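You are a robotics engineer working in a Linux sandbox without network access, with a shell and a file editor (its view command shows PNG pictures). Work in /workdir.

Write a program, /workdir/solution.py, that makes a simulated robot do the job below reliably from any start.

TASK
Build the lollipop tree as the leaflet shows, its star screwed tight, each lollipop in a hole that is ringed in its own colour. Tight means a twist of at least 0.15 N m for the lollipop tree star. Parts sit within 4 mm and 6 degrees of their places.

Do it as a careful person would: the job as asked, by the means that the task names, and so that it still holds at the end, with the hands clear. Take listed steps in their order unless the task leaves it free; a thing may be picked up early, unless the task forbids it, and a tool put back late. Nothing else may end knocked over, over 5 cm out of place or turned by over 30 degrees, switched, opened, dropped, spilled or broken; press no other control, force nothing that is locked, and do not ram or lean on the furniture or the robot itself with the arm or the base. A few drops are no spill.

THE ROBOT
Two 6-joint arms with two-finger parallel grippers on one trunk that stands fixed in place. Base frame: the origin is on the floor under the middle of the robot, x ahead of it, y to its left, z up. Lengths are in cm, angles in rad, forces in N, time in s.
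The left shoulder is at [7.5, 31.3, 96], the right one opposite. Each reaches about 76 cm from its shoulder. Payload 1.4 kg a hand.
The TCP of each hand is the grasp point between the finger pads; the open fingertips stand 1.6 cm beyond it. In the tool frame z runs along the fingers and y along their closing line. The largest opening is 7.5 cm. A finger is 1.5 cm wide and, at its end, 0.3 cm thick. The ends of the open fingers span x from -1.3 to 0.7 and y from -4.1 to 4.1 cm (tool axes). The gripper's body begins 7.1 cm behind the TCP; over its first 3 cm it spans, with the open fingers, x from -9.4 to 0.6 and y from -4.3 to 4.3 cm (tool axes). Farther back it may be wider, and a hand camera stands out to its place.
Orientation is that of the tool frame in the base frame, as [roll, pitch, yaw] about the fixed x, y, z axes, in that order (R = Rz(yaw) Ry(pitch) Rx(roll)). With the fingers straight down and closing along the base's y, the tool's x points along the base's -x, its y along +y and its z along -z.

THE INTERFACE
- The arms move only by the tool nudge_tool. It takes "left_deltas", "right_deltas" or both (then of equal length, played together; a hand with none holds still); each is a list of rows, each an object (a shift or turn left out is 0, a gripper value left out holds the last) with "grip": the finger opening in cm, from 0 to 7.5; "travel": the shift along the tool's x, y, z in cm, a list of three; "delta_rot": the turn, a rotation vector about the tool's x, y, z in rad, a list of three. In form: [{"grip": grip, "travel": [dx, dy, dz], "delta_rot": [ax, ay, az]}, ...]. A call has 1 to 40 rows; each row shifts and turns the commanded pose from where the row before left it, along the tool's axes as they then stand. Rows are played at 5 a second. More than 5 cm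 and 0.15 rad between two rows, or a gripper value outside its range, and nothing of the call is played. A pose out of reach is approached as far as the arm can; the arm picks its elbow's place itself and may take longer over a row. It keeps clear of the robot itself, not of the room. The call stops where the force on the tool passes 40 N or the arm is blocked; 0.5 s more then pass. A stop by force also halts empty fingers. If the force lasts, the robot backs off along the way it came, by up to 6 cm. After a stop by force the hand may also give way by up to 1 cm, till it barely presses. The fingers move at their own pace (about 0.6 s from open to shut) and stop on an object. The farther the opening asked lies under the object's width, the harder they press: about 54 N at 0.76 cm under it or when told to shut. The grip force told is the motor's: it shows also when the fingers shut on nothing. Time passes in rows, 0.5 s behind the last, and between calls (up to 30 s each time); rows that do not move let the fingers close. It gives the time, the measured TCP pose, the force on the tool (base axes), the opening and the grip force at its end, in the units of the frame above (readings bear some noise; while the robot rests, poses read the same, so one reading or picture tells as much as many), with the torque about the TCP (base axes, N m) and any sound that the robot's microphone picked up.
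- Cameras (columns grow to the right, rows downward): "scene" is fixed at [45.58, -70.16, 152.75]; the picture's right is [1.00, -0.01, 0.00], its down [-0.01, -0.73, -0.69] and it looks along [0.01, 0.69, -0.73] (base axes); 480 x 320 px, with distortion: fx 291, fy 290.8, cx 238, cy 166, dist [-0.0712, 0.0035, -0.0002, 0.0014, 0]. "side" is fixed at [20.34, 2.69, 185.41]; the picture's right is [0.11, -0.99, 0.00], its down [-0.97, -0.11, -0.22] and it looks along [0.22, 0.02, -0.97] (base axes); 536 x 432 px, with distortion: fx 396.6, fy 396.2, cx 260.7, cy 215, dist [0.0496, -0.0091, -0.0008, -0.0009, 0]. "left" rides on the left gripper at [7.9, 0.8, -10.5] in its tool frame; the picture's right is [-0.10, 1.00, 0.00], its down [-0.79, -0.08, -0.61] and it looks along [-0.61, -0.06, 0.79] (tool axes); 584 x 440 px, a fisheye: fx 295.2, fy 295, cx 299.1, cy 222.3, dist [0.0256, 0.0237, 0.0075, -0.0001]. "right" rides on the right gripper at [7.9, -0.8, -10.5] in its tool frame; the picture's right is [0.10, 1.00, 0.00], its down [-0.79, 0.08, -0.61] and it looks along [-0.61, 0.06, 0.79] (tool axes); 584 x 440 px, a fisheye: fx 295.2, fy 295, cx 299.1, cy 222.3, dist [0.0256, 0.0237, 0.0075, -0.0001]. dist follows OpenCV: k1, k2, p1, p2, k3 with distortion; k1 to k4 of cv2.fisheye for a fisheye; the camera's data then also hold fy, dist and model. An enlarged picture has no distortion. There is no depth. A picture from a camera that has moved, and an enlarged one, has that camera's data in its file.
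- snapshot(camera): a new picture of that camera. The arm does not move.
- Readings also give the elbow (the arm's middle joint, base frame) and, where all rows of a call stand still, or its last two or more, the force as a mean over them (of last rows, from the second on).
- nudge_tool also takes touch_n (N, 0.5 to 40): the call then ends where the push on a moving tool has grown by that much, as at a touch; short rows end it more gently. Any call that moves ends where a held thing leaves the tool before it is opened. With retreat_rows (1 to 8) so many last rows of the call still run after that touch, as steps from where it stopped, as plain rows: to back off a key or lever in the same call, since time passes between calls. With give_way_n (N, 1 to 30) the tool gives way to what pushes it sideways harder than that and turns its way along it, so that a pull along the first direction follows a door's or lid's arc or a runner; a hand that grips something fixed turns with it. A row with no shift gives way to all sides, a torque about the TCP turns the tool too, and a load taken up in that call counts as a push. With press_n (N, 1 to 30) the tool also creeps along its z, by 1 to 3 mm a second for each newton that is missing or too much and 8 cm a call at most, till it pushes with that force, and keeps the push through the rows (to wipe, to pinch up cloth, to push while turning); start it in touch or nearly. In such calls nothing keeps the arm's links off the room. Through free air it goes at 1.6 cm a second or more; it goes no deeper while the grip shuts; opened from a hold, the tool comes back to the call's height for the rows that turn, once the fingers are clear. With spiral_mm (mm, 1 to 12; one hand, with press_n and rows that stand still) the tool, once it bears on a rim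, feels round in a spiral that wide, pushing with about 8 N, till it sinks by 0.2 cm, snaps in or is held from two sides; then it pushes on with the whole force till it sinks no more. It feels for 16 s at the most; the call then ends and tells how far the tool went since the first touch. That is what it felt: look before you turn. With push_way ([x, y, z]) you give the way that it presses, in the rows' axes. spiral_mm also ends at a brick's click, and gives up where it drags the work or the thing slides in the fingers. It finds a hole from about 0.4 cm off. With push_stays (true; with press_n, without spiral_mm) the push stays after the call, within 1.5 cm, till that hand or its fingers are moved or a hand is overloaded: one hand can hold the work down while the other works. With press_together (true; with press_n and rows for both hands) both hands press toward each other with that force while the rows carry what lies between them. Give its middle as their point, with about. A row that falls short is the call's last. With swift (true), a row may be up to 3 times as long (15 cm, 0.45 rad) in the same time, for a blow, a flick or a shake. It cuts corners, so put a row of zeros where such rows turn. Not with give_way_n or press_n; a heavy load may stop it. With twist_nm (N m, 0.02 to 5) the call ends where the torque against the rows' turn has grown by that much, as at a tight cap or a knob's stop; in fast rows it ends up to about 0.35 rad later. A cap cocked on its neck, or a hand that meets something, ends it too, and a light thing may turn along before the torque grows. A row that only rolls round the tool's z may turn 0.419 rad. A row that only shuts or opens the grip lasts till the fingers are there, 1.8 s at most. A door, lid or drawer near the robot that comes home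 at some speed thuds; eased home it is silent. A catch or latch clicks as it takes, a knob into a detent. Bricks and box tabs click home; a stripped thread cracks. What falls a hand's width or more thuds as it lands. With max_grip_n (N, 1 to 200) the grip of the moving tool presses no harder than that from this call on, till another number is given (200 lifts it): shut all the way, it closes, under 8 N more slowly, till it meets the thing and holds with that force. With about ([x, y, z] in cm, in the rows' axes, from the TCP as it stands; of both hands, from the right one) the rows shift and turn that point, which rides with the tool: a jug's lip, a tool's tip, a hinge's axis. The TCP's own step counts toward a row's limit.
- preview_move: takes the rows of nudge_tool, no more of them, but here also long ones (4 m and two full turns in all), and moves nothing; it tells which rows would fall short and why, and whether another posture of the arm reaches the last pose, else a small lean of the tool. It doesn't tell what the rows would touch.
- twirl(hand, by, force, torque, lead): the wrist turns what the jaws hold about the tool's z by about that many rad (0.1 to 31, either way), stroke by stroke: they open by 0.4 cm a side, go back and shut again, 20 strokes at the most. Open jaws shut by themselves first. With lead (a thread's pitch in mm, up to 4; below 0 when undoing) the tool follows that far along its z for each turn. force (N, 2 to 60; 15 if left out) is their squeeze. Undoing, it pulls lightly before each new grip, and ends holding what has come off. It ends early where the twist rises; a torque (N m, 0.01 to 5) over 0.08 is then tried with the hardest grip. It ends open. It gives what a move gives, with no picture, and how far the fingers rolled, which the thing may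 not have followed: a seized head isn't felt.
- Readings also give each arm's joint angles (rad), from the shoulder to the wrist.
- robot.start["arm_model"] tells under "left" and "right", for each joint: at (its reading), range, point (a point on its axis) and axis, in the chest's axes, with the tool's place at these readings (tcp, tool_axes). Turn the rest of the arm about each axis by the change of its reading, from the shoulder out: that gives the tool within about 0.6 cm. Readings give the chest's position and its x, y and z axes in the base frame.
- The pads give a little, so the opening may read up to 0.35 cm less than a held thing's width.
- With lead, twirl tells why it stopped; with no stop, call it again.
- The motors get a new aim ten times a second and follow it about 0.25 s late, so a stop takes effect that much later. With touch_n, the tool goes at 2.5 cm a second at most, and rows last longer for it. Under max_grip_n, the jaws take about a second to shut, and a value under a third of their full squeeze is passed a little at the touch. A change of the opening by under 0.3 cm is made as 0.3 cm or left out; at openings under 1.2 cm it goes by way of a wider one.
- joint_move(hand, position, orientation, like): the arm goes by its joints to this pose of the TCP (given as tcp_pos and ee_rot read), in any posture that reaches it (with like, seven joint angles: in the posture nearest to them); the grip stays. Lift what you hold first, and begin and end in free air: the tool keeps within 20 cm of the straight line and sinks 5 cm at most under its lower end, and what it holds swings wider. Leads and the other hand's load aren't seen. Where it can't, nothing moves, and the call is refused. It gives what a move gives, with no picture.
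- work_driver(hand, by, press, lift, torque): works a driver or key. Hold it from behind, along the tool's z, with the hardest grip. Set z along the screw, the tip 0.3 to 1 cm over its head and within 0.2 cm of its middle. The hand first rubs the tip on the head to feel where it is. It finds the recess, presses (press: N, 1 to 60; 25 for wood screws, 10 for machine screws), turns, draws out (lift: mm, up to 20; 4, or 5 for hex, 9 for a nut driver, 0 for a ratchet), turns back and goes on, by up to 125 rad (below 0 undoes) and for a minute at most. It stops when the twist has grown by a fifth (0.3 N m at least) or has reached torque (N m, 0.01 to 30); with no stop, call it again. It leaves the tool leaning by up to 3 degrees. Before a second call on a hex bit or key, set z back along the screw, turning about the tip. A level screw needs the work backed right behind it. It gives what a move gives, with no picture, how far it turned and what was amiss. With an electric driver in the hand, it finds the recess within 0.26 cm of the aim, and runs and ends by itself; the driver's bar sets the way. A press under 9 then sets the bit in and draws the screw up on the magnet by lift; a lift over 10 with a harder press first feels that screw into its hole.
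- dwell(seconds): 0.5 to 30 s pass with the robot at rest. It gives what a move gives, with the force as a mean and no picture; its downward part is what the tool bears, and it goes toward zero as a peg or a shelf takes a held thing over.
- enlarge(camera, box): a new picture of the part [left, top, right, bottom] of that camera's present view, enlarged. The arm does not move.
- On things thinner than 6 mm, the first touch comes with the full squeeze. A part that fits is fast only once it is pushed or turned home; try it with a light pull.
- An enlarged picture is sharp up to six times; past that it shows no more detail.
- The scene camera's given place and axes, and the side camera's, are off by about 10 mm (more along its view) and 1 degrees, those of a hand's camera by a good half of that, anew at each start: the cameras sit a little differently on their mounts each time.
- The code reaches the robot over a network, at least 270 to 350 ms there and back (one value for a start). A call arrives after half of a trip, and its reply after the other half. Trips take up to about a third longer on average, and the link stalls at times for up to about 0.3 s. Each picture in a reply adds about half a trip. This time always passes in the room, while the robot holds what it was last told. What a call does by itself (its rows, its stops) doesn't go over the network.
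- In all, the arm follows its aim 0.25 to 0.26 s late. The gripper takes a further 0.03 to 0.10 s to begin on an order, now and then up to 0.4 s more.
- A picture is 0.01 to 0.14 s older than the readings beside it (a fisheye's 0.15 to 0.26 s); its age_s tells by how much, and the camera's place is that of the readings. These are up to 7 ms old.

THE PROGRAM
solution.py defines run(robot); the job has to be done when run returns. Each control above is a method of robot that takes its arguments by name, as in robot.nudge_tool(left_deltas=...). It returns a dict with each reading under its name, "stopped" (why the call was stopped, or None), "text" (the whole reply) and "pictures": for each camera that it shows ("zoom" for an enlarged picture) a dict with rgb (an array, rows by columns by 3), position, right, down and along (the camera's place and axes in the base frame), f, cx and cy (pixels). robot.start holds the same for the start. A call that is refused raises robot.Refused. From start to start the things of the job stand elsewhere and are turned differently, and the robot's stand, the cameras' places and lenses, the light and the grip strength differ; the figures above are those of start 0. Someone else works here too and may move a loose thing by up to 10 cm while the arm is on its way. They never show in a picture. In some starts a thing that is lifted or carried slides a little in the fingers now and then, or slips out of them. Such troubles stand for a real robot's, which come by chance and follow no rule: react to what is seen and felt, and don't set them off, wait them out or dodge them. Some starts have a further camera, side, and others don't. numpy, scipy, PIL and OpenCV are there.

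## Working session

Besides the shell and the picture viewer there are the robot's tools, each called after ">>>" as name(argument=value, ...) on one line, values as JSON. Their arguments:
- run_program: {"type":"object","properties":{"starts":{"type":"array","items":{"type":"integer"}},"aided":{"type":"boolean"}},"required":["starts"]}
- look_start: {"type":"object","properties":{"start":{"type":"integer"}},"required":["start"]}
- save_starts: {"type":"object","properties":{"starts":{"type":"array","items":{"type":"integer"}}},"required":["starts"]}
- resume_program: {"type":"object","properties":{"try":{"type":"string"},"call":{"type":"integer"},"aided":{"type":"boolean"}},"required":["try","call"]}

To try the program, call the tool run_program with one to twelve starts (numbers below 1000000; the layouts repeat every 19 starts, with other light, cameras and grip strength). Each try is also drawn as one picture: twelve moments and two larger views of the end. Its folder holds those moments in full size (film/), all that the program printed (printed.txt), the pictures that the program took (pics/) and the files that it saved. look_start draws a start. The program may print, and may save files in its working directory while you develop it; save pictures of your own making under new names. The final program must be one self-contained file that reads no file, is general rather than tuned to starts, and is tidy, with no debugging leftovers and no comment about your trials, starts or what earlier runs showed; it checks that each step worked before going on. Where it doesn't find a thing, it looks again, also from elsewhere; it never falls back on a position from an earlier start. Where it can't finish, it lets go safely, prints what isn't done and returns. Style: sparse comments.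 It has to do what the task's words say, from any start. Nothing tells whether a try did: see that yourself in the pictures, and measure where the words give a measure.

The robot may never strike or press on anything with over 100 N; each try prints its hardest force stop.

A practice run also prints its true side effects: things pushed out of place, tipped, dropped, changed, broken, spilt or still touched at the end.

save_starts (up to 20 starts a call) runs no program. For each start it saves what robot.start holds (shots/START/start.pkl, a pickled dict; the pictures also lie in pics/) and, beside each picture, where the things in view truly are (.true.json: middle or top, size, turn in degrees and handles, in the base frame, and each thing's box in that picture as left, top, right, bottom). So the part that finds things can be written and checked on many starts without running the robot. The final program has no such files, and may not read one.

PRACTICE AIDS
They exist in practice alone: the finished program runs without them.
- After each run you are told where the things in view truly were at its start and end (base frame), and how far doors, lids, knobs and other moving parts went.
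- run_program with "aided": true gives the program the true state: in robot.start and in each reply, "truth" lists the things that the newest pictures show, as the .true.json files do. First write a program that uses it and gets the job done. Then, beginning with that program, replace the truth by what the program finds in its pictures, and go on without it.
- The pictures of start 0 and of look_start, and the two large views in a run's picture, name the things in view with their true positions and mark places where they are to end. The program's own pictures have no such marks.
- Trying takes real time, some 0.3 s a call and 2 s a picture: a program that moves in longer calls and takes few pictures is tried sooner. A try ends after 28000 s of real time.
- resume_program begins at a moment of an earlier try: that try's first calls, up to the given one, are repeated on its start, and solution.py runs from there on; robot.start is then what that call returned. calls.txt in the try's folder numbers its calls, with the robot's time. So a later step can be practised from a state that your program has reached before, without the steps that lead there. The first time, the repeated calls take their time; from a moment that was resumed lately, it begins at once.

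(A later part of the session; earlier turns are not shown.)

```bash
cd /workdir; cat dev/p4.py dev/p5.py
```

```text
# ---------------------------------------------------------------- obstacles and paths

FAR = 3.0


class Solid:
    """A box or an upright cylinder with half sizes, grown by pad."""

    def __init__(self, T, half, pad=0.0, cylinder=False):
        self.T, self.half, self.pad, self.cylinder = T, np.array(half, float), pad, cylinder

    def moved(self, T):
        return Solid(T @ self.T, self.half, self.pad, self.cylinder)

    def distance(self, points):
        local = np.abs((points - at(self.T)) @ self.T[:3, :3])
        out = np.stack([norm(local[..., :2]), local[..., 2]], -1) - self.half[1:] if self.cylinder else local - self.half
        return norm(np.maximum(out, 0)) + np.minimum(out.max(-1), 0) - self.pad


def block(low, high):
    return Solid(pose(np.add(low, high) / 2), np.subtract(high, low) / 2)


def drum(radius, z0, z1):
    return Solid(pose((z0 + z1) / 2 * Z), (radius, radius, (z1 - z0) / 2), cylinder=True)


def post(z0, z1):
    return block((-SQUARE / 2, -SQUARE / 2, z0), (SQUARE / 2, SQUARE / 2, z1))


SOLIDS = {
    'lollipop': [Solid(pose(), (0, 0, 0), BALL), drum(STICK, -TIP, 0)],
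    'trunk': [drum(1.5, 0, BODY), post(-PEG, SHAFT), drum(0.3, SHAFT, ROD)],
    'tier': [drum(6, 0, DISC), drum(1.65, 0, HUB)],
    'bead': [drum(1.4, 0, BEAD)],
    'star': [drum(1.4, 0, 1.5), drum(0.9, 1.5, 2.75), drum(1.3, -0.56, 0.56).moved(pose(3.26 * Z) @ turn(X, PI / 2))]
            + [block((-0.2, -0.56, 0), (0.2, 0.56, 2.2)).moved(pose(3.26 * Z) @ turn(Y, k * 2 * PI / 5)) for k in range(5)],
}
FILLING = {
    'lollipop': np.vstack([[0, 0, 0, BALL], beads((0, 0, -1.6), (0, 0, 0.25 - TIP), 0.35, 0.25, 11)]),
    'trunk': np.vstack([beads((0, 0, 1.2), (0, 0, BODY - 1.2), 1.6, 1.6, 6), beads((0, 0, -0.8), (0, 0, SHAFT - 0.8), 0.85, 0.85, 11),
                        beads((0, 0, SHAFT), (0, 0, ROD - 0.3), 0.35, 0.35, 6)]),
    'tier': np.vstack([np.c_[np.r_[circle(24, 5.1, 0.93), circle(12, 3.3, 0.93)], np.full(36, 1.0)], [0, 0, 1.5, 1.65]]),
    'bead': np.c_[tube(0.7, 0.7, BEAD - 0.7, 6), np.full(12, 0.75)],
    'star': np.vstack([np.c_[circle(6, 0.7, 0.75), np.full(6, 0.75)], [[0, 0, 3.26, 1.1]],
                       [[1.7 * np.sin(a), 0, 3.26 + 1.7 * np.cos(a), 0.65] for a in np.arange(5) * 2 * PI / 5]]),
}


def solids_of(thing, T=None):
    return [s.moved(thing.T if T is None else T) for s in SOLIDS[thing.kind]]


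def gaps(balls, solids, others=None):
    """For each sphere, the gap to the nearest solid or other sphere, up to FAR."""
    flat = np.nan_to_num(balls.reshape(-1, 4))
    gap = np.full(len(flat), FAR)
    low, high = (flat[:, :3] - flat[:, 3:] - FAR).T.copy(), (flat[:, :3] + flat[:, 3:] + FAR).T.copy()
    lowest, highest = low.min(1, initial=np.inf), high.max(1, initial=-np.inf)

    def near(a, b):
        if (a > highest).any() or (b < lowest).any():
            return []
        k = np.flatnonzero((low[2] < b[2]) & (low[1] < b[1]) & (high[1] > a[1]))
        return k[(low[0, k] < b[0]) & (high[0, k] > a[0]) & (high[2, k] > a[2])]

    for solid in solids:
        extent = np.abs(solid.T[:3, :3]) @ solid.half + solid.pad
        k = near(at(solid.T) - extent, at(solid.T) + extent)
        if len(k):
            gap[k] = np.minimum(gap[k], solid.distance(flat[k, :3]) - flat[k, 3])
    for group in [] if others is None else np.array_split(others, len(others) // 12 + 1):
        k = near((group[:, :3] - group[:, 3:]).min(0), (group[:, :3] + group[:, 3:]).max(0))
        if len(k):
            gap[k] = np.minimum(gap[k], (cdist(flat[k, :3], group[:, :3]) - group[:, 3]).min(1) - flat[k, 3])
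    return gap.reshape(balls.shape[:-1])


class Room:
    """The two arms among the things and fixtures that are known."""

    def __init__(self, robot):
        self.arms = [Arm(robot, 'left'), Arm(robot, 'right')]
        self.random = np.random.default_rng(0)
        level = self.arms[0].shoulder[2]
        self.stand = [block((-30, -44, level - 16), (17.7, 44, level - 6)), block((-12, -7, level - 6), (6, 7, level + 90))]
        self.fixtures, self.things = [], []

    def other(self, arm):
        return self.arms[arm is self.arms[0]]

    def solids(self, skip=()):
        return self.stand + self.fixtures + [s for t in self.things if not t.holder and t not in skip for s in solids_of(t)]

    def carried(self, arm):
        return spheres(inv(arm.hold), FILLING[arm.load.kind]) if arm.load else None

    def clearance(self, arm, q, width=None, skip=(), load='as held', alone=False):
        """The smallest gap around the arm at joint angles q; negative where they can't be taken."""
        q = np.asarray(q)
        gap = np.full(q.shape[:-1], -9.0)
        valid = leeway(q) > 0
        body, clear = arm.body(q[valid].reshape(-1, 6), width, self.carried(arm) if isinstance(load, str) else load)
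        other = self.other(arm)
        others = None if alone else other.body(other.q, load=None if other.load in skip else self.carried(other))[0]
        gap[valid] = np.where(clear, gaps(body, self.solids(skip), others).min(-1), -1)
        return gap

    def route(self, arm, goal, width=None, margin=1.5):
        """Joint angles that lead to the goal with room to spare, or None."""
        width = arm.width if arm.load else max(arm.width, width or 0)
        ends = np.array([arm.q, goal])
        tight = self.clearance(arm, ends, width) - 0.15
        marks = lambda q: carry(arm.fk(q), [[0, 0, 1], [9, 0, -11], [-9, 0, -7]])

        def free(a, b):
            a, b = np.broadcast_arrays(np.atleast_2d(a), np.atleast_2d(b))
            good = np.ones(len(a), bool)
            count = int(np.abs(b - a).max() / 0.035) + 3
            for offset in range(3):
                if good.any():
                    q = a[good] + (b - a)[good] * np.linspace(0, 1, count)[offset::3, None, None]
                    away = norm(marks(q)[..., None, :, :] - marks(ends)).max(-1)
                    good[good] = (self.clearance(arm, q, width) > np.minimum((tight + 0.15 * away).min(-1), margin)).all(0)
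            return good

        if free(*ends)[0]:
            return [goal]
        length = lambda a, b: np.abs(b - a).max(-1) + 0.3 * norm(b - a)
        for scatter in (0.2, 0.4, 0.8):
            via = ends[0] + self.random.random((150, 1)) * (goal - ends[0]) + self.random.normal(0, scatter, (150, 6)) * [0.6, 0.6, 0.6, 1, 1, 1.5]
            raised = [arm.ik(pose([dx, 0, dz]) @ arm.fk(q)) for q in ends for dx in (0, -6) for dz in (4, 9, 15)]
            via = np.vstack([via, *raised, arm.rest])
            via = via[(self.clearance(arm, via, width) > margin) & (leeway(via) > 0.03)]
            via = via[np.argsort(length(ends[0], via) + length(via, goal))][:60]
            first, last = [], []
            for batch in np.array_split(via, len(via) // 10 + 1) if len(via) else []:
                a, b = free(ends[0], batch), free(batch, goal)
                if (a & b).any():
                    return [batch[a & b][0], goal]
                first, last = first + list(batch[a]), last + list(batch[b])
            if first and last:
                pairs = np.array(sorted(itertools.product(first, last), key=lambda p: length(ends[0], p[0]) + length(*p) + length(p[1], goal))[:30])
                good = free(pairs[:, 0], pairs[:, 1])
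                if good.any():
                    return [*pairs[good][0], goal]
        return None

    def go(self, arm, goal, width=None):
        if not self.reach(arm, goal, width):
            raise Trouble(f'the {arm.name} arm finds no way')

    def reach(self, arm, goal, width=None):
        for attempt in range(3 * (leeway(goal) > 0)):
            path = self.route(arm, goal, width)
            if path is None and attempt == 0:
                self.park(self.other(arm), strict=False)
                continue
            if path is None:
                break
            ease = path[-1] + ([arm.q, *path][-2] - path[-1]) * min(0.5, 0.05 / (np.abs([arm.q, *path][-2] - path[-1]).max() + 1e-6))
            if arm.play([*path[:-1], ease, path[-1]], [1.0] * len(path) + [0.35], width):
                off = norm(at(arm.T) - at(arm.fk(arm.aim)))
                LOG('   go', arm.name, len(path), at(arm.T), 'off', off) if off > 0.5 else 0  #D
                arm.aim = arm.aim + (arm.motors - arm.aim) * (1 if off > 1.2 else 0.2)
                return off < 2.5
        return False

    def park(self, arm, strict=True):
        if np.abs(arm.q - arm.rest).max() > 0.1:
            path = self.route(arm, arm.rest)
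            if not (path and arm.play(path)) and strict:
                raise Trouble(f'the {arm.name} arm cannot withdraw')

    def lookouts(self, arm, targets, near, far, count=1500, width=7.5):
        """Joint angles from which the arm's camera looks down at one of the targets."""
        rays = unit(np.c_[self.random.uniform(-0.7, 1.3, count), self.random.uniform(-1.2, 1.2, count), -np.ones(count)])
        eyes = np.atleast_2d(targets)[np.arange(count) % len(np.atleast_2d(targets))] - rays * self.random.uniform(near, far, (count, 1))
        q = arm.ik(frame(eyes, rays) @ turn(Z, self.random.uniform(-PI, PI, count)) @ turn(X, -0.33) @ inv(arm.eye))
        q = q[leeway(q) > 0.06]
        return q[self.clearance(arm, q, width) > 1.6]

    def look(self, arm):
        view = arm.snapshot()
        other = self.other(arm)
        view.others = other.body(other.q)[0]
        return view


# ---------------------------------------------------------------- getting to know the table

BASE_HEIGHT, MAT_HEIGHT, RACK_HEIGHT = 2.3, 0.9, 2.3
WANTED = {'trunk': 1, 'tier': 1, 'bead': 1, 'star': 1, 'red': 2, 'orange': 2, 'green': 2, 'blue': 2, 'purple': 2, 'pink': 4}


def base_solid(T):
    return drum(10.5, -BASE_HEIGHT, 0).moved(T)


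def top_view(views, points, ayes, noes, screen=None):
    """Where the views show the first colours rather than the second, leaving out what the screening spheres hide."""
    vote = np.array([(name in ayes) - (name in noes) for name in COLOURS + ['']], np.float32)
    total = np.zeros(points.shape[:-1], np.float32)
    for view in views:
        image = vote[colours(view).astype(int)] * unhidden(view)
        for ball in [] if screen is None else screen[(screen[:, :3] - at(view.T)) @ axis(view.T) > 5]:
            cv2.circle(image, tuple(view.project(ball[:3]).astype(int).tolist()), int(view.f[0] * (ball[3] + 0.25) / norm(ball[:3] - at(view.T))), 0, -1)
        near = points[..., 2] - view.T[2, 3] < -0.5 * norm(points - at(view.T))
        total[near] += view.sample(image, view.project(points[near])) * (-unit(points[near] - at(view.T))[:, 2] - 0.5)
    return ndimage.uniform_filter(total, 3) > 0.15


def level_grid(T, xs, ys, step):
    x, y = np.meshgrid(np.arange(*xs, step), np.arange(*ys, step), indexing='ij')
    return carry(T, np.stack([x, y, 0 * x], -1))


def rectangles(mask, points, least):
    """Pose and half sizes of the rectangle that most of each large patch's rim follows, the largest first."""
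    labels, _ = ndimage.label(mask)
    step = norm(points[1, 0] - points[0, 0])
    area = step ** 2 * np.bincount(labels.ravel())[1:]
    for k in np.argsort(-area)[:(area >= least).sum()]:
        patch = ndimage.binary_fill_holes(labels == k + 1)
        rim = points[patch & ~ndimage.binary_erosion(patch)]
        middle = np.median(points[patch], axis=0)
        half = [step * np.percentile(n[n > 0], 60) / 2 for n in (patch.sum(0), patch.sum(1))]
        place = lambda x: pose(middle + [*x[:2], 0]) @ turn(Z, x[2] / 20)
        x = np.r_[0, 0, 0, half]
        for scale in (1.5, 0.25):
            x = least_squares(lambda x: np.r_[(np.abs(carry(inv(place(x)), rim))[:, :2] - x[3:]).max(1), 0.03 * x[:3]], x, loss='cauchy', f_scale=scale).x
        yield place(x), x[3:] + step / 2


class Table(Room):
    """Finds the base, the fixtures around it and the loose parts."""
    census, base = None, pose()

    def solids(self, skip=()):
        return super().solids(skip) + [base_solid(self.base)]

    def survey(self):
        self.views = []
        level = self.arms[0].shoulder[2]
        self.fixtures = [block((18, -90, 0), (120, 90, level - 3.5))]
        for arm in self.arms:
            self.go(arm, arm.rest, 7.5)
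        self.base = self.search_base(level - 19)
        self.keep_high(15.5)
        for arm in self.arms:
            self.circle_base(arm, 9)
            self.park(arm)
        self.base, rings, self.ring_colours = ring_sights(self.views)
        self.base = calibrate(self.arms, self.base, rings)
        self.keep_high(13.5)
        for arm in self.arms:
            self.cover(arm, level_grid(self.base @ pose([0, 31 * arm.side, 0]), (-17, 17), (-15, 16), 3).reshape(-1, 3), 8, self.views)
            self.park(arm)
        SAVE('survey', (self, getattr(self.arms[0].robot, 'start').get('truth')))  #D
        self.take_stock(rings)

    def keep_high(self, height):
        x, _, z = at(self.base)
        self.fixtures = [block((18, -90, 0), (120, 90, z + height)), block((x + 13, -90, 0), (120, 90, 170))]

    @property
    def floor(self):
        return self.base[2, 3] - BASE_HEIGHT

    def take_stock(self, rings):
        for view in self.views:
            view.place()
        balls = [b for colour in SWEETS for b in [(colour, *b) for b in find_balls(self.views, colour)] if len(b[2]) > 5]
        sights = [(v, k, carry(inv(v.T), [min(round_spots(v, colour), key=lambda p: angle(p - at(v.T), ball - at(v.T)))])[0])
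                  for k, (colour, ball, shown) in enumerate(balls) for v in shown]
        self.map_table()
        inset = np.array([(self.mat_size - np.abs(carry(inv(self.mat), [ball])[0, :2])).min() for _, ball, _ in balls])
        levels = np.where(np.abs(inset) > 0.7, BALL - BASE_HEIGHT - MAT_HEIGHT * (inset < 0), 99)
        self.base = calibrate(self.arms, self.base, rings, sights, levels)
        for view in self.views:
            view.place()
        self.map_table()
        for name in WANTED:
            self.things += self.find(name, self.views)[:WANTED[name]]
        self.map_racks()

    def map_table(self):
        """The mat, the table under it, the leaflet that leans behind it and the corner where the shelf stands."""
        points = level_grid(pose([*self.base[:2, 3], self.floor]), (-30, 30), (-60, 60), 0.4)
        mat = ndimage.binary_opening(top_view(self.views, points, ['mat'], ['table', 'wood', 'white', 'brown']), iterations=2)
        labels = ndimage.label(ndimage.binary_closing(mat, np.ones((3, 7))))[0]
        mat = filled_hull(labels == np.bincount(labels.ravel())[1:].argmax() + 1)
        self.mat, self.mat_size = next(rectangles(mat, points, 0))
        x, y = self.mat_size
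        solids = [block((-x, -y, -3), (x, y, 0)), block((-x - 4, -y - 3, -8), (x + 40, y + 50, -MAT_HEIGHT)),
                  block((x + 1.5, -y - 60, -70), (x + 40, -y - 3, 110)), block((x + 24, -y - 60, -70), (x + 40, y + 50, 110))]
        points = level_grid(self.mat @ pose(-MAT_HEIGHT * Z), (x, x + 10), (-y, y), 0.4)
        for T, (depth, width) in rectangles(top_view(self.views, points, ['white'], ['table', 'wood', 'mat']), points, 40):
            solids.append(block((0, -width - 1, -25), (36, width + 1, 0.5)).moved(inv(self.mat) @ T @ pose(-depth * X) @ turn(Y, -1.1)))
        self.fixtures = [s.moved(self.mat) for s in solids]

    def map_racks(self):
        trunk = np.vstack([np.zeros((0, 4))] + [spheres(t.T, FILLING['trunk']) for t in self.things if t.kind == 'trunk'])
        x, y = self.mat_size - 0.7
        wooden = True
        for height in (0.2, RACK_HEIGHT):
            points = level_grid(self.mat @ pose(height * Z), (-x, x), (-y, y), 0.2)
            wooden &= top_view(self.views, points, ['wood', 'table', 'brown'], ['mat', 'dark', 'steel', 'white', 'yellow'], trunk)
        wooden = ndimage.binary_opening(ndimage.binary_fill_holes(wooden), np.ones((8, 8)))
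        for T, half in rectangles(wooden, points, 17):
            self.fixtures.append(block([*-half, -RACK_HEIGHT], [*half, 0]).moved(T))
            LOG('   rack', at(inv(self.base) @ T), rotvec(inv(self.base) @ T)[2], 2 * half) if OFF == '2' else 0  #D

    def find(self, name, views, around=None):
        """The things of this name that the views show, on the whole table or around a point, the surest first."""
        x, y = self.mat_size
        corners = carry(self.mat, brick([-x - 6, x + 16], [-y - 5, y + 18], [-1, 10]))
        low, high = corners.min(0), corners.max(0)
        if around is not None:
            low, high = np.maximum(low, around - [16, 16, 20]), np.minimum(high, around + [16, 16, 20])
        if name in SWEETS:
            balls = sorted(find_balls(views, name), key=lambda b: -len(b[1]))
            return [lollipop_at(views, name, ball, shown, self.stick_ways(ball)) for ball, shown in balls
                    if (low - [0, 0, 2] < ball).all() and (ball < high).all() and base_solid(self.base).distance(ball) > 0.7]
        if name == 'tier':
            return [t for t in [find_tier(views, self.floor + DISC)] if t]
        if self.census is None or self.census.views is not views:
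            self.census = Census(views, low, high)
        return [t for t in [find_trunk(self.census, self.floor) if name == 'trunk' else find_small(self.census, name)] if t]

    def stick_ways(self, ball):
        ways = directions(4000)
        tips = carry(inv(self.mat), ball + TIP * ways)
        overhang = tips[:, 1] < -self.mat_size[1] - 2
        if ball[2] > self.floor + 5:
            return ways[ways[:, 2] < -0.9]
        return ways[((tips[:, 2] > -MAT_HEIGHT) | overhang) & (ways[:, 2] < 0.75)]

    def search_base(self, level):
        for x, y in (45, 0), (45, 12), (45, -12), (56, 0), (34, 0), (45, 25), (45, -25):
            for arm in self.arms:
                q = self.lookouts(arm, [x, y, level], 34, 40)
                if len(q) and self.reach(arm, q[np.argmax(-axis(arm.fk(q) @ arm.eye)[:, 2] - 0.2 * np.abs(q - arm.q).max(1))]):
                    view = self.look(arm)
                    spot = spot_base(view)
                    if spot:
                        self.views.append(view)
                        return spot[0]
                self.park(arm)
        raise Trouble('the base is not in sight')

    def circle_base(self, arm, count):
        """Takes pictures of the base in postures that differ as much as they can."""
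        self.park(self.other(arm))
        q = self.lookouts(arm, at(self.base), 24, 40, 5000)
        rings = carry(inv(arm.fk(q) @ arm.eye), carry(self.base, BASE_HOLES))
        q = q[(arm.lens.sample(unhidden(arm.lens), arm.lens.pixel(rings)) > 0.5).sum(1) >= 9]
        traits, chosen = q * [2, 1, 1, 1, 1, 0.6], [0]
        while len(chosen) < min(count + 4, len(q)):
            chosen.append(np.argmax(norm(traits[:, None] - traits[chosen]).min(1)))
        todo, spare, good = list(q[chosen[:count]]), list(q[chosen[count:]]), 0
        while todo:
            self.reach(arm, todo.pop(np.argmin(np.abs(np.array(todo) - arm.q).max(1))))
            self.views.append(self.look(arm))
            if spot_base(self.views[-1]):
                good += 1
            elif spare:
                todo.append(spare.pop(0))
        if good < 5:
            raise Trouble(f'the {arm.name} camera cannot make out the base')

    def cover(self, arm, points, count, known, near=20):
        """Adds pictures to the known ones that show the points from new directions."""
        def worth(E):
            c = carry(inv(E), points)
            rays = unit(points - at(E)[..., None, :])
            shown = arm.lens.sample(unhidden(arm.lens), arm.lens.pixel(c)) * (c[..., 2] > 0.55 * norm(c))
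            return shown * np.clip((50 - norm(c)) / 20, 0, 1) * np.clip(-2.5 * rays[..., 2] - 1, 0, 1), rays

        q = self.lookouts(arm, self.random.permutation(points), near, 40, 5000)[:400]
        gain, rays = worth(arm.fk(q) @ arm.eye)
        counted = 0
        for _ in range(min(count, len(q))):
            for view in known[counted:]:
                had, ways = worth(view.T)
                gain = gain * (1 - had * (0.4 + 0.6 * np.exp(-(angle(rays, ways) / 0.4) ** 2)))
            counted = len(known)
            best = np.argmax(gain.sum(1) / (4 + np.abs(q - arm.q).max(1)))
            gain[best] = 0
            if self.reach(arm, q[best], 7.5):
                known.append(self.look(arm))
```

```bash
cd /workdir; cat dev/p6.py dev/p7.py
```

```text
# ---------------------------------------------------------------- choosing grasps

BACK = 6.0
NEVER = 1e3
REGRASP = 16
NOTCHES = 48


class Grasp:
    """A tool pose in a part's frame that closes on the part's axis at a height, slanted from that axis.

    bother counts against taking the part this way and finish against setting it in place this way."""

    def __init__(self, zone, width, height, slant, depth, roll=0, across=-0.3, skew=0, bother=0.0, finish=NEVER):
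        self.zone, self.width, self.bother, self.finish = zone, width, bother, finish
        self.point = np.array([across, 0, depth])
        self.G = pose(height * Z) @ turn(Z, np.radians(roll)) @ turn(X, np.radians(skew)) @ turn(Y, PI - np.radians(slant)) @ pose(-self.point)

    def follows(self, grasp):
        return self.zone != grasp.zone or self.zone == 'side'


def grasps_of(kind):
    steep = [s * sign for s in range(45, 136, 15) for sign in (1, -1)]
    if kind == 'lollipop':
        upright = itertools.product(range(-10, 41, 10), (-40, -30, -15, 15, 30, 40), [0.9])
        lying = itertools.product((60, 80, 100), (-30, 30), [0.85])
        for slant, skew, depth in [*itertools.product(range(-120, 121, 10), [0], (0.5, 0.85)), *upright, *lying]:
            finish = ((slant - 12) / 30) ** 2 + (skew / 50) ** 2 + (slant < 0) if -10 <= slant <= 50 else NEVER
            yield Grasp('ball', 2.56, 0, slant, depth, across=-0.2, skew=skew, bother=depth, finish=finish)
        for height, slant, (depth, risk) in itertools.product((2.8, 3.4, 4.2, 5.2, 6.2), steep, ((0.6, 0.2), (0.95, 0.9), (1.2, 3))):
            yield Grasp('stick', 2 * STICK, -height, slant, depth, bother=risk + 0.2 * abs(height - 4.2) + abs(abs(slant) - 90) / 60)
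    if kind == 'trunk':
        for slant in range(-100, 101, 10):
            yield Grasp('shaft', SQUARE, 9.4, slant, 0.3, finish=((slant - 35) / 30) ** 2 if 0 <= slant <= 70 else NEVER)
        for height, slant, roll, depth in itertools.product((2.5, 4), steep, range(0, 90, 15), (0.3, 0.7)):
            yield Grasp('body', 3.0, height, slant, depth, roll, bother=depth + 0.2 * abs(height - 4) + abs(abs(slant) - 90) / 60)
        for slant, roll in itertools.product(steep, range(0, 90, 15)):
            yield Grasp('rod', 0.6, 12.7, slant, 0.5, roll, bother=3, finish=2 + (slant / 50) ** 2 if 0 < slant < 80 else NEVER)
    if kind == 'tier':
        for slant, roll in itertools.product(range(0, 51, 10), range(0, 90, 10)):
            yield Grasp('hub', 3.3, DISC + 0.1 + 0.5 * np.sin(np.radians(slant)), slant, 1.6, roll, 0.1, finish=((slant - 10) / 20) ** 2)
    if kind == 'bead':
        for slant, height in itertools.product(range(-170, 181, 10), (0.9, 1.3, 1.7)):
            yield Grasp('side', 2.8, height, slant, 0.7, bother=abs(height - 1.5), finish=((slant - 20) / 30) ** 2 if 0 <= slant <= 70 else NEVER)
    if kind == 'star':
        for slant in range(-100, 101, 10):
            yield Grasp('plate', 1.12, 3.9 + 0.2 * (10 < slant < 80), slant, 0.7, finish=((slant - 50) / 50) ** 2 if 0 <= slant <= 90 else NEVER)
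        for slant, roll, depth in itertools.product(steep, range(0, 180, 15), (0.5, 0.9)):
            yield Grasp('hub', 2.65, 0.75, slant, depth, roll, 0, bother=depth + abs(abs(slant) - 90) / 60,
                        finish=1 + (slant / 90) ** 2 if 50 < slant < 100 else NEVER)


def suits(grasp, kind):
    """Whether the hand gets there without meeting the rest of the part."""
    shut, coming = spheres(grasp.G, hand(grasp.width + 0.16)), spheres(grasp.G @ pose(-np.arange(0.5, BACK)[:, None] * Z), hand(grasp.width + 0.6))
    return min(gaps(shut, SOLIDS[kind]).min(), gaps(coming, SOLIDS[kind]).min()) > -0.02


GRASPS = {kind: [g for g in grasps_of(kind) if suits(g, kind)] for kind in SHAPES}
SYMMETRY = {'lollipop': 24, 'trunk': 4, 'tier': 4, 'bead': 24, 'star': 2}
ENTRY = {'lollipop': -TIP, 'trunk': -PEG, 'tier': 0, 'bead': 0, 'star': 0}
SUNK = {'lollipop': 1.5, 'trunk': PEG, 'tier': SHAFT - BODY, 'bead': ROD - BODY - HUB, 'star': 0}
RISE = {'lollipop': 3.0, 'trunk': 3.0, 'tier': 8.0, 'bead': 4.8, 'star': 2.2}


def spins(count):
    return turn(Z, np.arange(count) * 2 * PI / count)


def pinch(gap):
    """The cost of a narrow gap."""
    return np.where(gap > -0.1, 5 * np.exp(-np.maximum(gap, -0.1) / 0.25) + 0.5 * np.exp(-np.abs(gap)), NEVER)


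def strain(q):
    """The cost of a posture near the joints' limits or the stretched arm."""
    room = leeway(q)
    return np.where(room > 0.03, 2 * np.exp(-np.abs(room) / 0.08) + 2 * np.exp(-(np.nan_to_num(q[..., 2]) - 0.24).clip(0) / 0.15), NEVER)


def sweeps(cost):
    """From costs for each notch of a full turn, how many notches the hand can go on clockwise from each."""
    return np.cumprod([np.roll(cost < 2.5, k, -2) for k in range(32)], 0).sum(0) - 1


def padded(balls):
    return balls * [1, 1, 1, 1.25] + [0, 0, 0, 0.12]


def crowding(arm, hold, width, G, widths):
    """The cost of a second hand taking a part at each of G while the first has it in a hold."""
    first = padded(np.vstack([spheres(hold @ pose(-back * Z), arm.gripper(width + 1.2)) for back in (0, 2.5, 5)]))
    gap = np.zeros(len(G))
    for width in set(widths):
        second = spheres(G[widths == width] @ pose(-np.array([0, 3])[:, None, None] * Z), padded(arm.gripper(width + 1.6)))
        gap[widths == width] = gaps(second, [], first).min((0, 2))
    return pinch(gap / 2 - 0.1)


class Planner(Table):
    passing = {}

    def awkwardness(self, kind):
        """For each grasp, how hard it is to hand the part on from it."""
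        if kind not in self.passing:
            grasps, costs = GRASPS[kind], []
            for grasp in grasps:
                others = [g for g in grasps if g.follows(grasp)]
                others = self.random.choice([g for g in others if g.finish < 2] or others or grasps, 60)
                G = self.random.choice(spins(SYMMETRY[kind]), 60) @ np.array([g.G for g in others])
                costs.append(np.sort(crowding(self.arms[0], grasp.G, grasp.width, G, np.array([g.width for g in others])))[1])
            self.passing[kind] = 3 + 2 * np.array(costs)
        return self.passing[kind]

    def trial(self, arm, T, stages, skip, give=0.0):
        """The cost of tool poses, each tried in stages: a shift in the room, a step back and an opening.

        give is how far the hand may count on being pushed aside at the end of its way."""
        paths = [arm.ik(pose(shift) @ T @ pose(-back * Z)) for shift, back, _ in stages]
        cost = np.max([strain(q) for q in paths], 0)
        gap = np.full(cost.shape, FAR)
        for q, (shift, back, width) in zip(paths, stages):
            alive = (cost < NEVER) & (gap > -0.1)
            more = give * max(1 - (back + norm(shift)) / 2, 0)
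            gap[alive] = np.minimum(gap[alive], self.clearance(arm, q[alive], width, skip, None, alone=True) + more)
        return cost + pinch(gap)

    def settings(self, arm, thing, holds, width, places):
        """Tool poses that set the thing in each place, for each hold and each way round, and their costs."""
        T = np.asarray(places)[:, None, None] @ spins(4 if SYMMETRY[thing.kind] == 4 else NOTCHES)[:, None] @ np.asarray(holds)
        rise, loose = RISE[thing.kind], width + 0.8
        stages = [(0 * Z, back, loose) for back in (0, 1.5, 3, 5)] + [(z * Z, 0, width) for z in (rise / 2, rise)]
        cost = self.trial(arm, T, stages, [thing])
        alive = cost < NEVER
        entry = carry(T @ inv(np.asarray(holds)), [(ENTRY[thing.kind] + SUNK[thing.kind] + 0.9) * Z])[alive]
        line = entry + (at(T[alive] @ arm.eye)[:, None] + Z - entry) * np.linspace(0.15, 0.9, 12)[:, None]
        cost[alive] += 3 * np.clip(1 - gaps(np.pad(line, ((0, 0), (0, 0), (0, 1))), self.solids([thing])).min(-1) / 0.7, 0, 1)
        if thing.kind == 'star':
            cost += 4 * (1 - sweeps(cost).clip(0, 18) / 18)
        return T, cost

    def outlook(self, thing, places):
        """For each arm and grasp, the cost of getting the thing into a place from there."""
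        grasps = GRASPS[thing.kind]
        last = [k for k, g in enumerate(grasps) if g.finish < NEVER]
        costs = {arm: np.full(len(grasps), NEVER) for arm in self.arms}
        for arm in self.arms:
            for width in {grasps[k].width for k in last}:
                alike = [k for k in last if grasps[k].width == width]
                cost = self.settings(arm, thing, [grasps[k].G for k in alike], width, places)[1]
                costs[arm][alike] = 1.5 * cost.min((0, 1)) + [grasps[k].finish for k in alike]
        passing = np.array([[g.bother if g.follows(held) else NEVER for g in grasps] for held in grasps]) + self.awkwardness(thing.kind)[:, None]
        for arm in self.arms * 2:
            costs[arm] = np.minimum(costs[arm], (passing + costs[self.other(arm)]).min(1))
        return {arm: np.minimum(cost, min(c.min() for c in costs.values()) + REGRASP) for arm, cost in costs.items()}

    def best_pick(self, thing, outlook):
        """Cost, arm, grasp, its pose on the thing and the opening for the best way to pick the thing up."""
        grasps = GRASPS[thing.kind]
        G = spins(SYMMETRY[thing.kind])[:, None] @ np.array([g.G for g in grasps])
        T = thing.T @ G
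        widths = np.array([g.width for g in grasps])
        best = (NEVER, None, None, None, None)
        for (spare, give), arm, width in itertools.product(((1.6, 0), (0.8, 0), (0.8, 0.7)), self.arms, set(widths)):
            base = outlook[arm] + [g.bother for g in grasps] + pinch(np.array(spare / 2)) + 0.5 * (1 + axis(T)[..., 2]) + 22 * give
            for failed in thing.failures:
                base = base + 8 * np.exp(-(norm(T - failed).sum(-1) / 1.5) ** 2)
            chosen = np.argwhere((widths == width) & (base < best[0]) & (axis(T)[..., 2] < -0.1))
            stages = [(0 * Z, back, width + spare) for back in (0, 1, 2, 3.5)] + [(0 * Z, BACK, 5), (4 * Z, 0, width)]
            if len(chosen):
                cost = base[tuple(chosen.T)] + self.trial(arm, T[tuple(chosen.T)], stages, [thing], give)
                spin, k = chosen[np.argmin(cost)]
                if cost.min() < best[0]:
                    best = (cost.min(), arm, grasps[k], G[spin, k], width + spare)
        return best

    def best_meeting(self, giver, outlook, limit):
        """The giver's joint angles, and the taker's grasp with its pose on the thing, for handing the load over; or None."""
        thing, taker = giver.load, self.other(giver)
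        grasps = GRASPS[thing.kind]
        G = spins(SYMMETRY[thing.kind])[:, None] @ np.array([g.G for g in grasps])
        cost = np.tile(outlook[taker] + [g.bother if g.follows(giver.grasp) else NEVER for g in grasps], (len(G), 1))
        alive = cost < min(cost.min() + 4, limit)
        cost[~alive] = NEVER
        cost[alive] += crowding(giver, giver.hold, giver.width, G[alive], np.array([g.width for g in grasps])[alive.nonzero()[1]])
        options = np.argwhere(cost < min(cost.min() + 2.5, NEVER))
        if cost.min() > limit:
            return None

        count = 30000
        spots = carry(self.mat, self.random.uniform([-8, -24, 7], [12, 24, 26], (count, 3)))
        tools = pose(spots, Rotation.from_quat(self.random.normal(size=(count, 4))).as_matrix())
        q = giver.ik(tools)
        keep = np.flatnonzero((strain(q) < 1) & (axis(tools)[:, 2] < 0.3))[:1500]
        keep = keep[self.clearance(giver, q[keep], alone=True) > 2.5]
        pairs = np.repeat(keep, 60)
        spin, k = options[self.random.integers(len(options), size=len(pairs))].T
        T = tools[pairs] @ inv(giver.hold) @ G[spin, k]
        total = (cost[spin, k] + strain(q[pairs]) + strain(taker.ik(T)) + 0.08 * (spots[pairs, 2] - self.floor)
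                 + 0.3 * np.abs(q[pairs] - giver.q).max(1) + 1.0 * (norm(spots[pairs, :2] - self.base[:2, 3]) < 13))
        LOG('   meeting', len(options), cost.min(), len(keep), (total < NEVER).sum(), total.min()) if OFF == '2' else 0  #D
        for n in np.argsort(total)[:min(400, (total < NEVER).sum())]:
            path = taker.ik(T[n] @ pose(-np.array([0, 3, BACK])[:, None] * Z))
            away = giver.ik(tools[pairs[n]] @ pose(-np.array([0, 5])[:, None] * Z))
            if strain(np.r_[path, away]).max() < 1.5 and self.clearance(giver, away, alone=True).min() > 2:
                if self.clearance(taker, path, 5, alone=True).min() > 2 and self.apart(giver, away, taker, path, grasps[k[n]].width + 1.6):
                    return q[pairs[n]], grasps[k[n]], G[spin[n], k[n]]
        return None

    @staticmethod
    def apart(giver, away, taker, path, width):
        first, second = giver.body(away)[0].reshape(-1, 4), taker.body(path, width)[0].reshape(-1, 4)
        return gaps(padded(first), [], padded(second)).min() > 0


# ---------------------------------------------------------------- handling

SQUEEZE = {'lollipop': 35, 'trunk': 200, 'tier': 200, 'bead': 35, 'star': 35}
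LEAN = {'lollipop': [1.43], 'trunk': [PI / 2], 'tier': [0], 'bead': [0, PI], 'star': [0, 1.79]}


def best_of(views, pieces, guesses, spread, pivot):
    return max((fit(views, pieces, T, spread, pivot=pivot) for T in guesses), key=lambda result: result[1])


class Hands(Planner):
    def sight(self, arm, thing, more=np.zeros((0, 3)), margin=2.2):
        view = arm.zoom(np.r_[carry(thing.T, FILLING[thing.kind][:, :3]), more], margin)
        other = self.other(arm)
        view.others = other.body(other.q)[0]
        return view

    def spot(self, arm, thing, views, doubt=1.0, pieces=None):
        """Corrects a thing's pose from a new picture, which joins the views; False if it isn't there."""
        views.append(self.sight(arm, thing))
        pieces, pivot = pieces or thing.pieces, pose(MIDDLE[thing.kind] * Z)
        spread = doubt * np.array([0.25, 0.25, 0.25, 0.06, 0.06, 0.1 if SYMMETRY[thing.kind] < 5 else 1e-3])
        rolls = [0, 0.5, -0.5] if thing.kind == 'trunk' and len(views) == 1 else [0]
        T, quality = best_of(views, pieces, thing.T @ turn(Z, rolls), spread, pivot)
        if quality < 0.45:
            del views[:-1]
            shifts = carry(frame(0 * Z, thing.middle - at(views[0].T)), circle(7, 0.8))
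            T, quality = best_of(views, pieces, [T, *pose(shifts) @ thing.T], spread, pivot)
        LOG('   spot', thing.name, at(T) - at(thing.T), np.degrees(rotvec(T @ inv(thing.T))), 'q', quality); SHOT(views[-1], 'spot', (pieces, T))  #D
        if quality > 0.35:
            thing.T = T
        return quality > 0.35

    def check_hold(self, arm, view=None):
        """Measures how the load sits in the hand."""
        thing = arm.load
        view = view or self.sight(arm, thing)
        expected, pivot = view.tool @ inv(arm.hold), arm.hold @ pose(arm.grasp.point)
        spread = [0.2, 0.1, 0.2, 0.08, 0.15, 0.08]
        T, quality = best_of([view], thing.pieces, [expected], spread, pivot)
        if quality < 0.45:
            view = self.sight(arm, thing, margin=4.5)
            swung = expected @ pivot @ turn(Y, [0.25, -0.25, 0.5, -0.5, 0.8, -0.8]) @ inv(pivot)
            slid = pose(0.8 * np.array([Z, -Z, axis(T), -axis(T)])) @ expected
            other, better = best_of([view], thing.pieces, [*swung, *slid], spread, pivot)
            if better > quality + 0.08:
                T, quality = other, better
        LOG('   hold', thing.name, at(inv(view.tool) @ T), axis(inv(view.tool) @ T), 'moved', at(inv(view.tool) @ T) - at(inv(arm.hold)), np.degrees(angle(axis(T), axis(expected))), 'q', quality); SHOT(view, 'hold', (thing.pieces, T))  #D
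        if quality < 0.25:
            raise Lost(thing)
        arm.hold = inv(T) @ view.tool
        thing.T = arm.T @ inv(arm.hold)

    def take(self, arm, thing, grasp, G, opening, views):
        """Closes the hand, which stands back from the grasp, on the thing."""
        near = G @ pose(-2.5 * Z)
        roomy = self.clearance(arm, arm.ik(thing.T @ near), 4, [thing]) > 0.4
        arm.slide(arm.bias @ thing.T @ near, 6, width=max(opening, 4 * roomy))
        if not self.spot(arm, thing, views, 0.5):
            return False
        bias = arm.settle(thing.T @ near, grasp.point, 0.15, 3)
        arm.grip(opening)
        arm.slide(bias @ thing.T @ G, 3)
        arm.settle(thing.T @ G, grasp.point, 0.12, 2)
        LOG('   take', arm.name, grasp.zone, 'off', at(inv(thing.T @ G) @ arm.T), np.degrees(rotvec(inv(thing.T @ G) @ arm.T)))  #D
        return self.close(arm, thing, grasp, G, opening)

    def close(self, arm, thing, grasp, G, opening):
        hold = G @ pose(at(inv(thing.T @ G) @ arm.T) * [1, 0, 1])
        width = arm.grip(0, SQUEEZE[thing.kind])
        LOG('   width', width, grasp.width, arm.robot.last[arm.name + '_finger_force'])  #D
        if not max(grasp.width - 0.45, EMPTY) < width < grasp.width + 0.35:
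            arm.grip(max(opening, width + 0.4))
            arm.back_off(BACK)
            return False
        if thing.holder:
            thing.holder.load = None
        thing.holder, arm.load, arm.grasp, arm.hold, arm.held_width = arm, thing, grasp, hold, width
        return True

    def let_go(self, arm, spare, back=5.0):
        if arm.load:
            arm.load.holder, arm.load = None, None
        arm.grip(max(arm.width + spare, 1.3))
        arm.back_off(back)

    def pick(self, thing, outlook):
        for _ in range(4):
            cost, arm, grasp, G, opening = self.best_pick(thing, outlook)
            if cost >= NEVER:
                raise Trouble(f'the {thing.name} is out of reach')
            LOG('pick', thing.name, cost, arm.name, grasp.zone, at(thing.T), 'axis in tool', axis(inv(G)), opening, arm.robot.clock)  #D
            self.park(self.other(arm))
            planned, views = thing.T @ G, []
            if not self.reach(arm, arm.ik(planned @ pose(-BACK * Z)), 5.0):
                thing.failures.append(planned)
                continue
            if not self.spot(arm, thing, views):
                thing.failures.append(planned)
                raise Lost(thing)
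            change = inv(planned) @ thing.T @ G
            if norm(at(change)) < 0.5 and norm(rotvec(change)) < 0.1:
                thing.failures.append(planned)
                if self.take(arm, thing, grasp, G, opening, views):
                    arm.slide(pose(4 * Z) @ arm.fk(arm.aim), 4)
                    return self.check_hold(arm)
        raise Trouble(f'the {thing.name} was missed')

    def hand_over(self, giver, q, grasp, G):
        thing, taker = giver.load, self.other(giver)
        LOG('hand over', thing.name, 'to', taker.name, grasp.zone, 'axis in tool', axis(inv(G)), at(giver.fk(q)), giver.robot.clock)  #D
        self.park(taker)
        self.go(giver, q)
        self.check_hold(giver)
        self.go(taker, taker.ik(thing.T @ G @ pose(-BACK * Z)), 5.0)
        views = []
        if not (self.spot(taker, thing, views) and self.take(taker, thing, grasp, G, grasp.width + 1.6, views)):
            raise Trouble(f'the {thing.name} was not passed on')
        self.let_go(giver, 1.2)
        self.check_hold(taker)
        self.park(giver)

    def set_aside(self, arm, outlook=None):
        """Lays the load on a free part of the mat, if an outlook is given where it is best taken up again."""
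        thing, count = arm.load, 8000
        corner, filling = np.r_[self.mat_size - 4.5, 0], FILLING[thing.kind]
        rolls = self.random.choice(spins(SYMMETRY[thing.kind]), count)
        P = turn(Z, self.random.uniform(-PI, PI, count)) @ turn(X, self.random.choice(LEAN[thing.kind], count)) @ rolls
        lowest = (carry(P, filling[:, :3])[..., 2] - filling[:, 3]).min(1)
        P = self.mat @ pose(self.random.uniform(-corner, corner, (count, 3)) + (0.15 - lowest)[:, None] * Z) @ P
        P = P[(strain(arm.ik(P @ arm.hold)) < 2) & (axis(P @ arm.hold)[:, 2] < -0.2)]
        balls = spheres(P, filling)
        room = np.minimum(gaps(balls, [s for s in self.solids() if s not in self.fixtures[:2]]).min(1),
                          (self.mat_size - np.abs(carry(inv(self.mat), balls[..., :3])[..., :2])).min((1, 2)) - 1)
        stages = [(0 * Z, back, arm.width + 1) for back in (0, 2.5, 5)] + [(4 * Z, 0, arm.width)]
        cost = self.trial(arm, P @ arm.hold, stages, [thing], 0.3) + pinch(room / 3) + 0.02 * norm(at(P) - at(thing.T))
        best = np.argsort(cost)[:min(8, (cost < NEVER).sum())]
        for k in best if outlook else ():
            cost[k] += min(self.best_pick(Thing(thing.kind, P[k]), outlook)[0], 50)
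        self.park(self.other(arm))
        for k in sorted(best, key=cost.__getitem__):
            LOG('set aside', thing.name, at(P[k]), axis(P[k]), cost[k])  #D
            if self.reach(arm, arm.ik(pose(4 * Z) @ P[k] @ arm.hold)):
                arm.slide(arm.bias @ P[k] @ arm.hold, 3)
                thing.failures = []
                return self.let_go(arm, 1.0)
        raise Trouble(f'there is no room for the {thing.name}')

    def best_setting(self, arm, place):
        """Cost and tool pose for setting the load in its place as it is held."""
        T, cost = (a[0, :, 0] for a in self.settings(arm, arm.load, [arm.hold], arm.width, [place]))
        cost = cost + 0.1 * np.nan_to_num(np.abs(arm.ik(T) - arm.q).max(-1))
        return cost.min(), T[np.argmin(cost)]

    def bring(self, thing, place, outlook):
        """Gets the thing into a hand that can set it in its place; gives the tool's pose there."""
        least = min(cost.min() for cost in outlook.values())
        for step in range(7):
            if not thing.holder:
                self.pick(thing, outlook)
            arm = thing.holder
            cost, T = self.best_setting(arm, place)
            LOG('setting', cost, arm.grasp.finish, 'least', least)  #D
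            if 1.5 * cost + arm.grasp.finish < least + 7 + 2 * step:
                return T
            meeting = self.best_meeting(arm, outlook, least + REGRASP)
            if meeting:
                self.hand_over(arm, *meeting)
            else:
                self.set_aside(arm, outlook)
        raise Trouble(f'the {thing.name} cannot be turned the right way')
```

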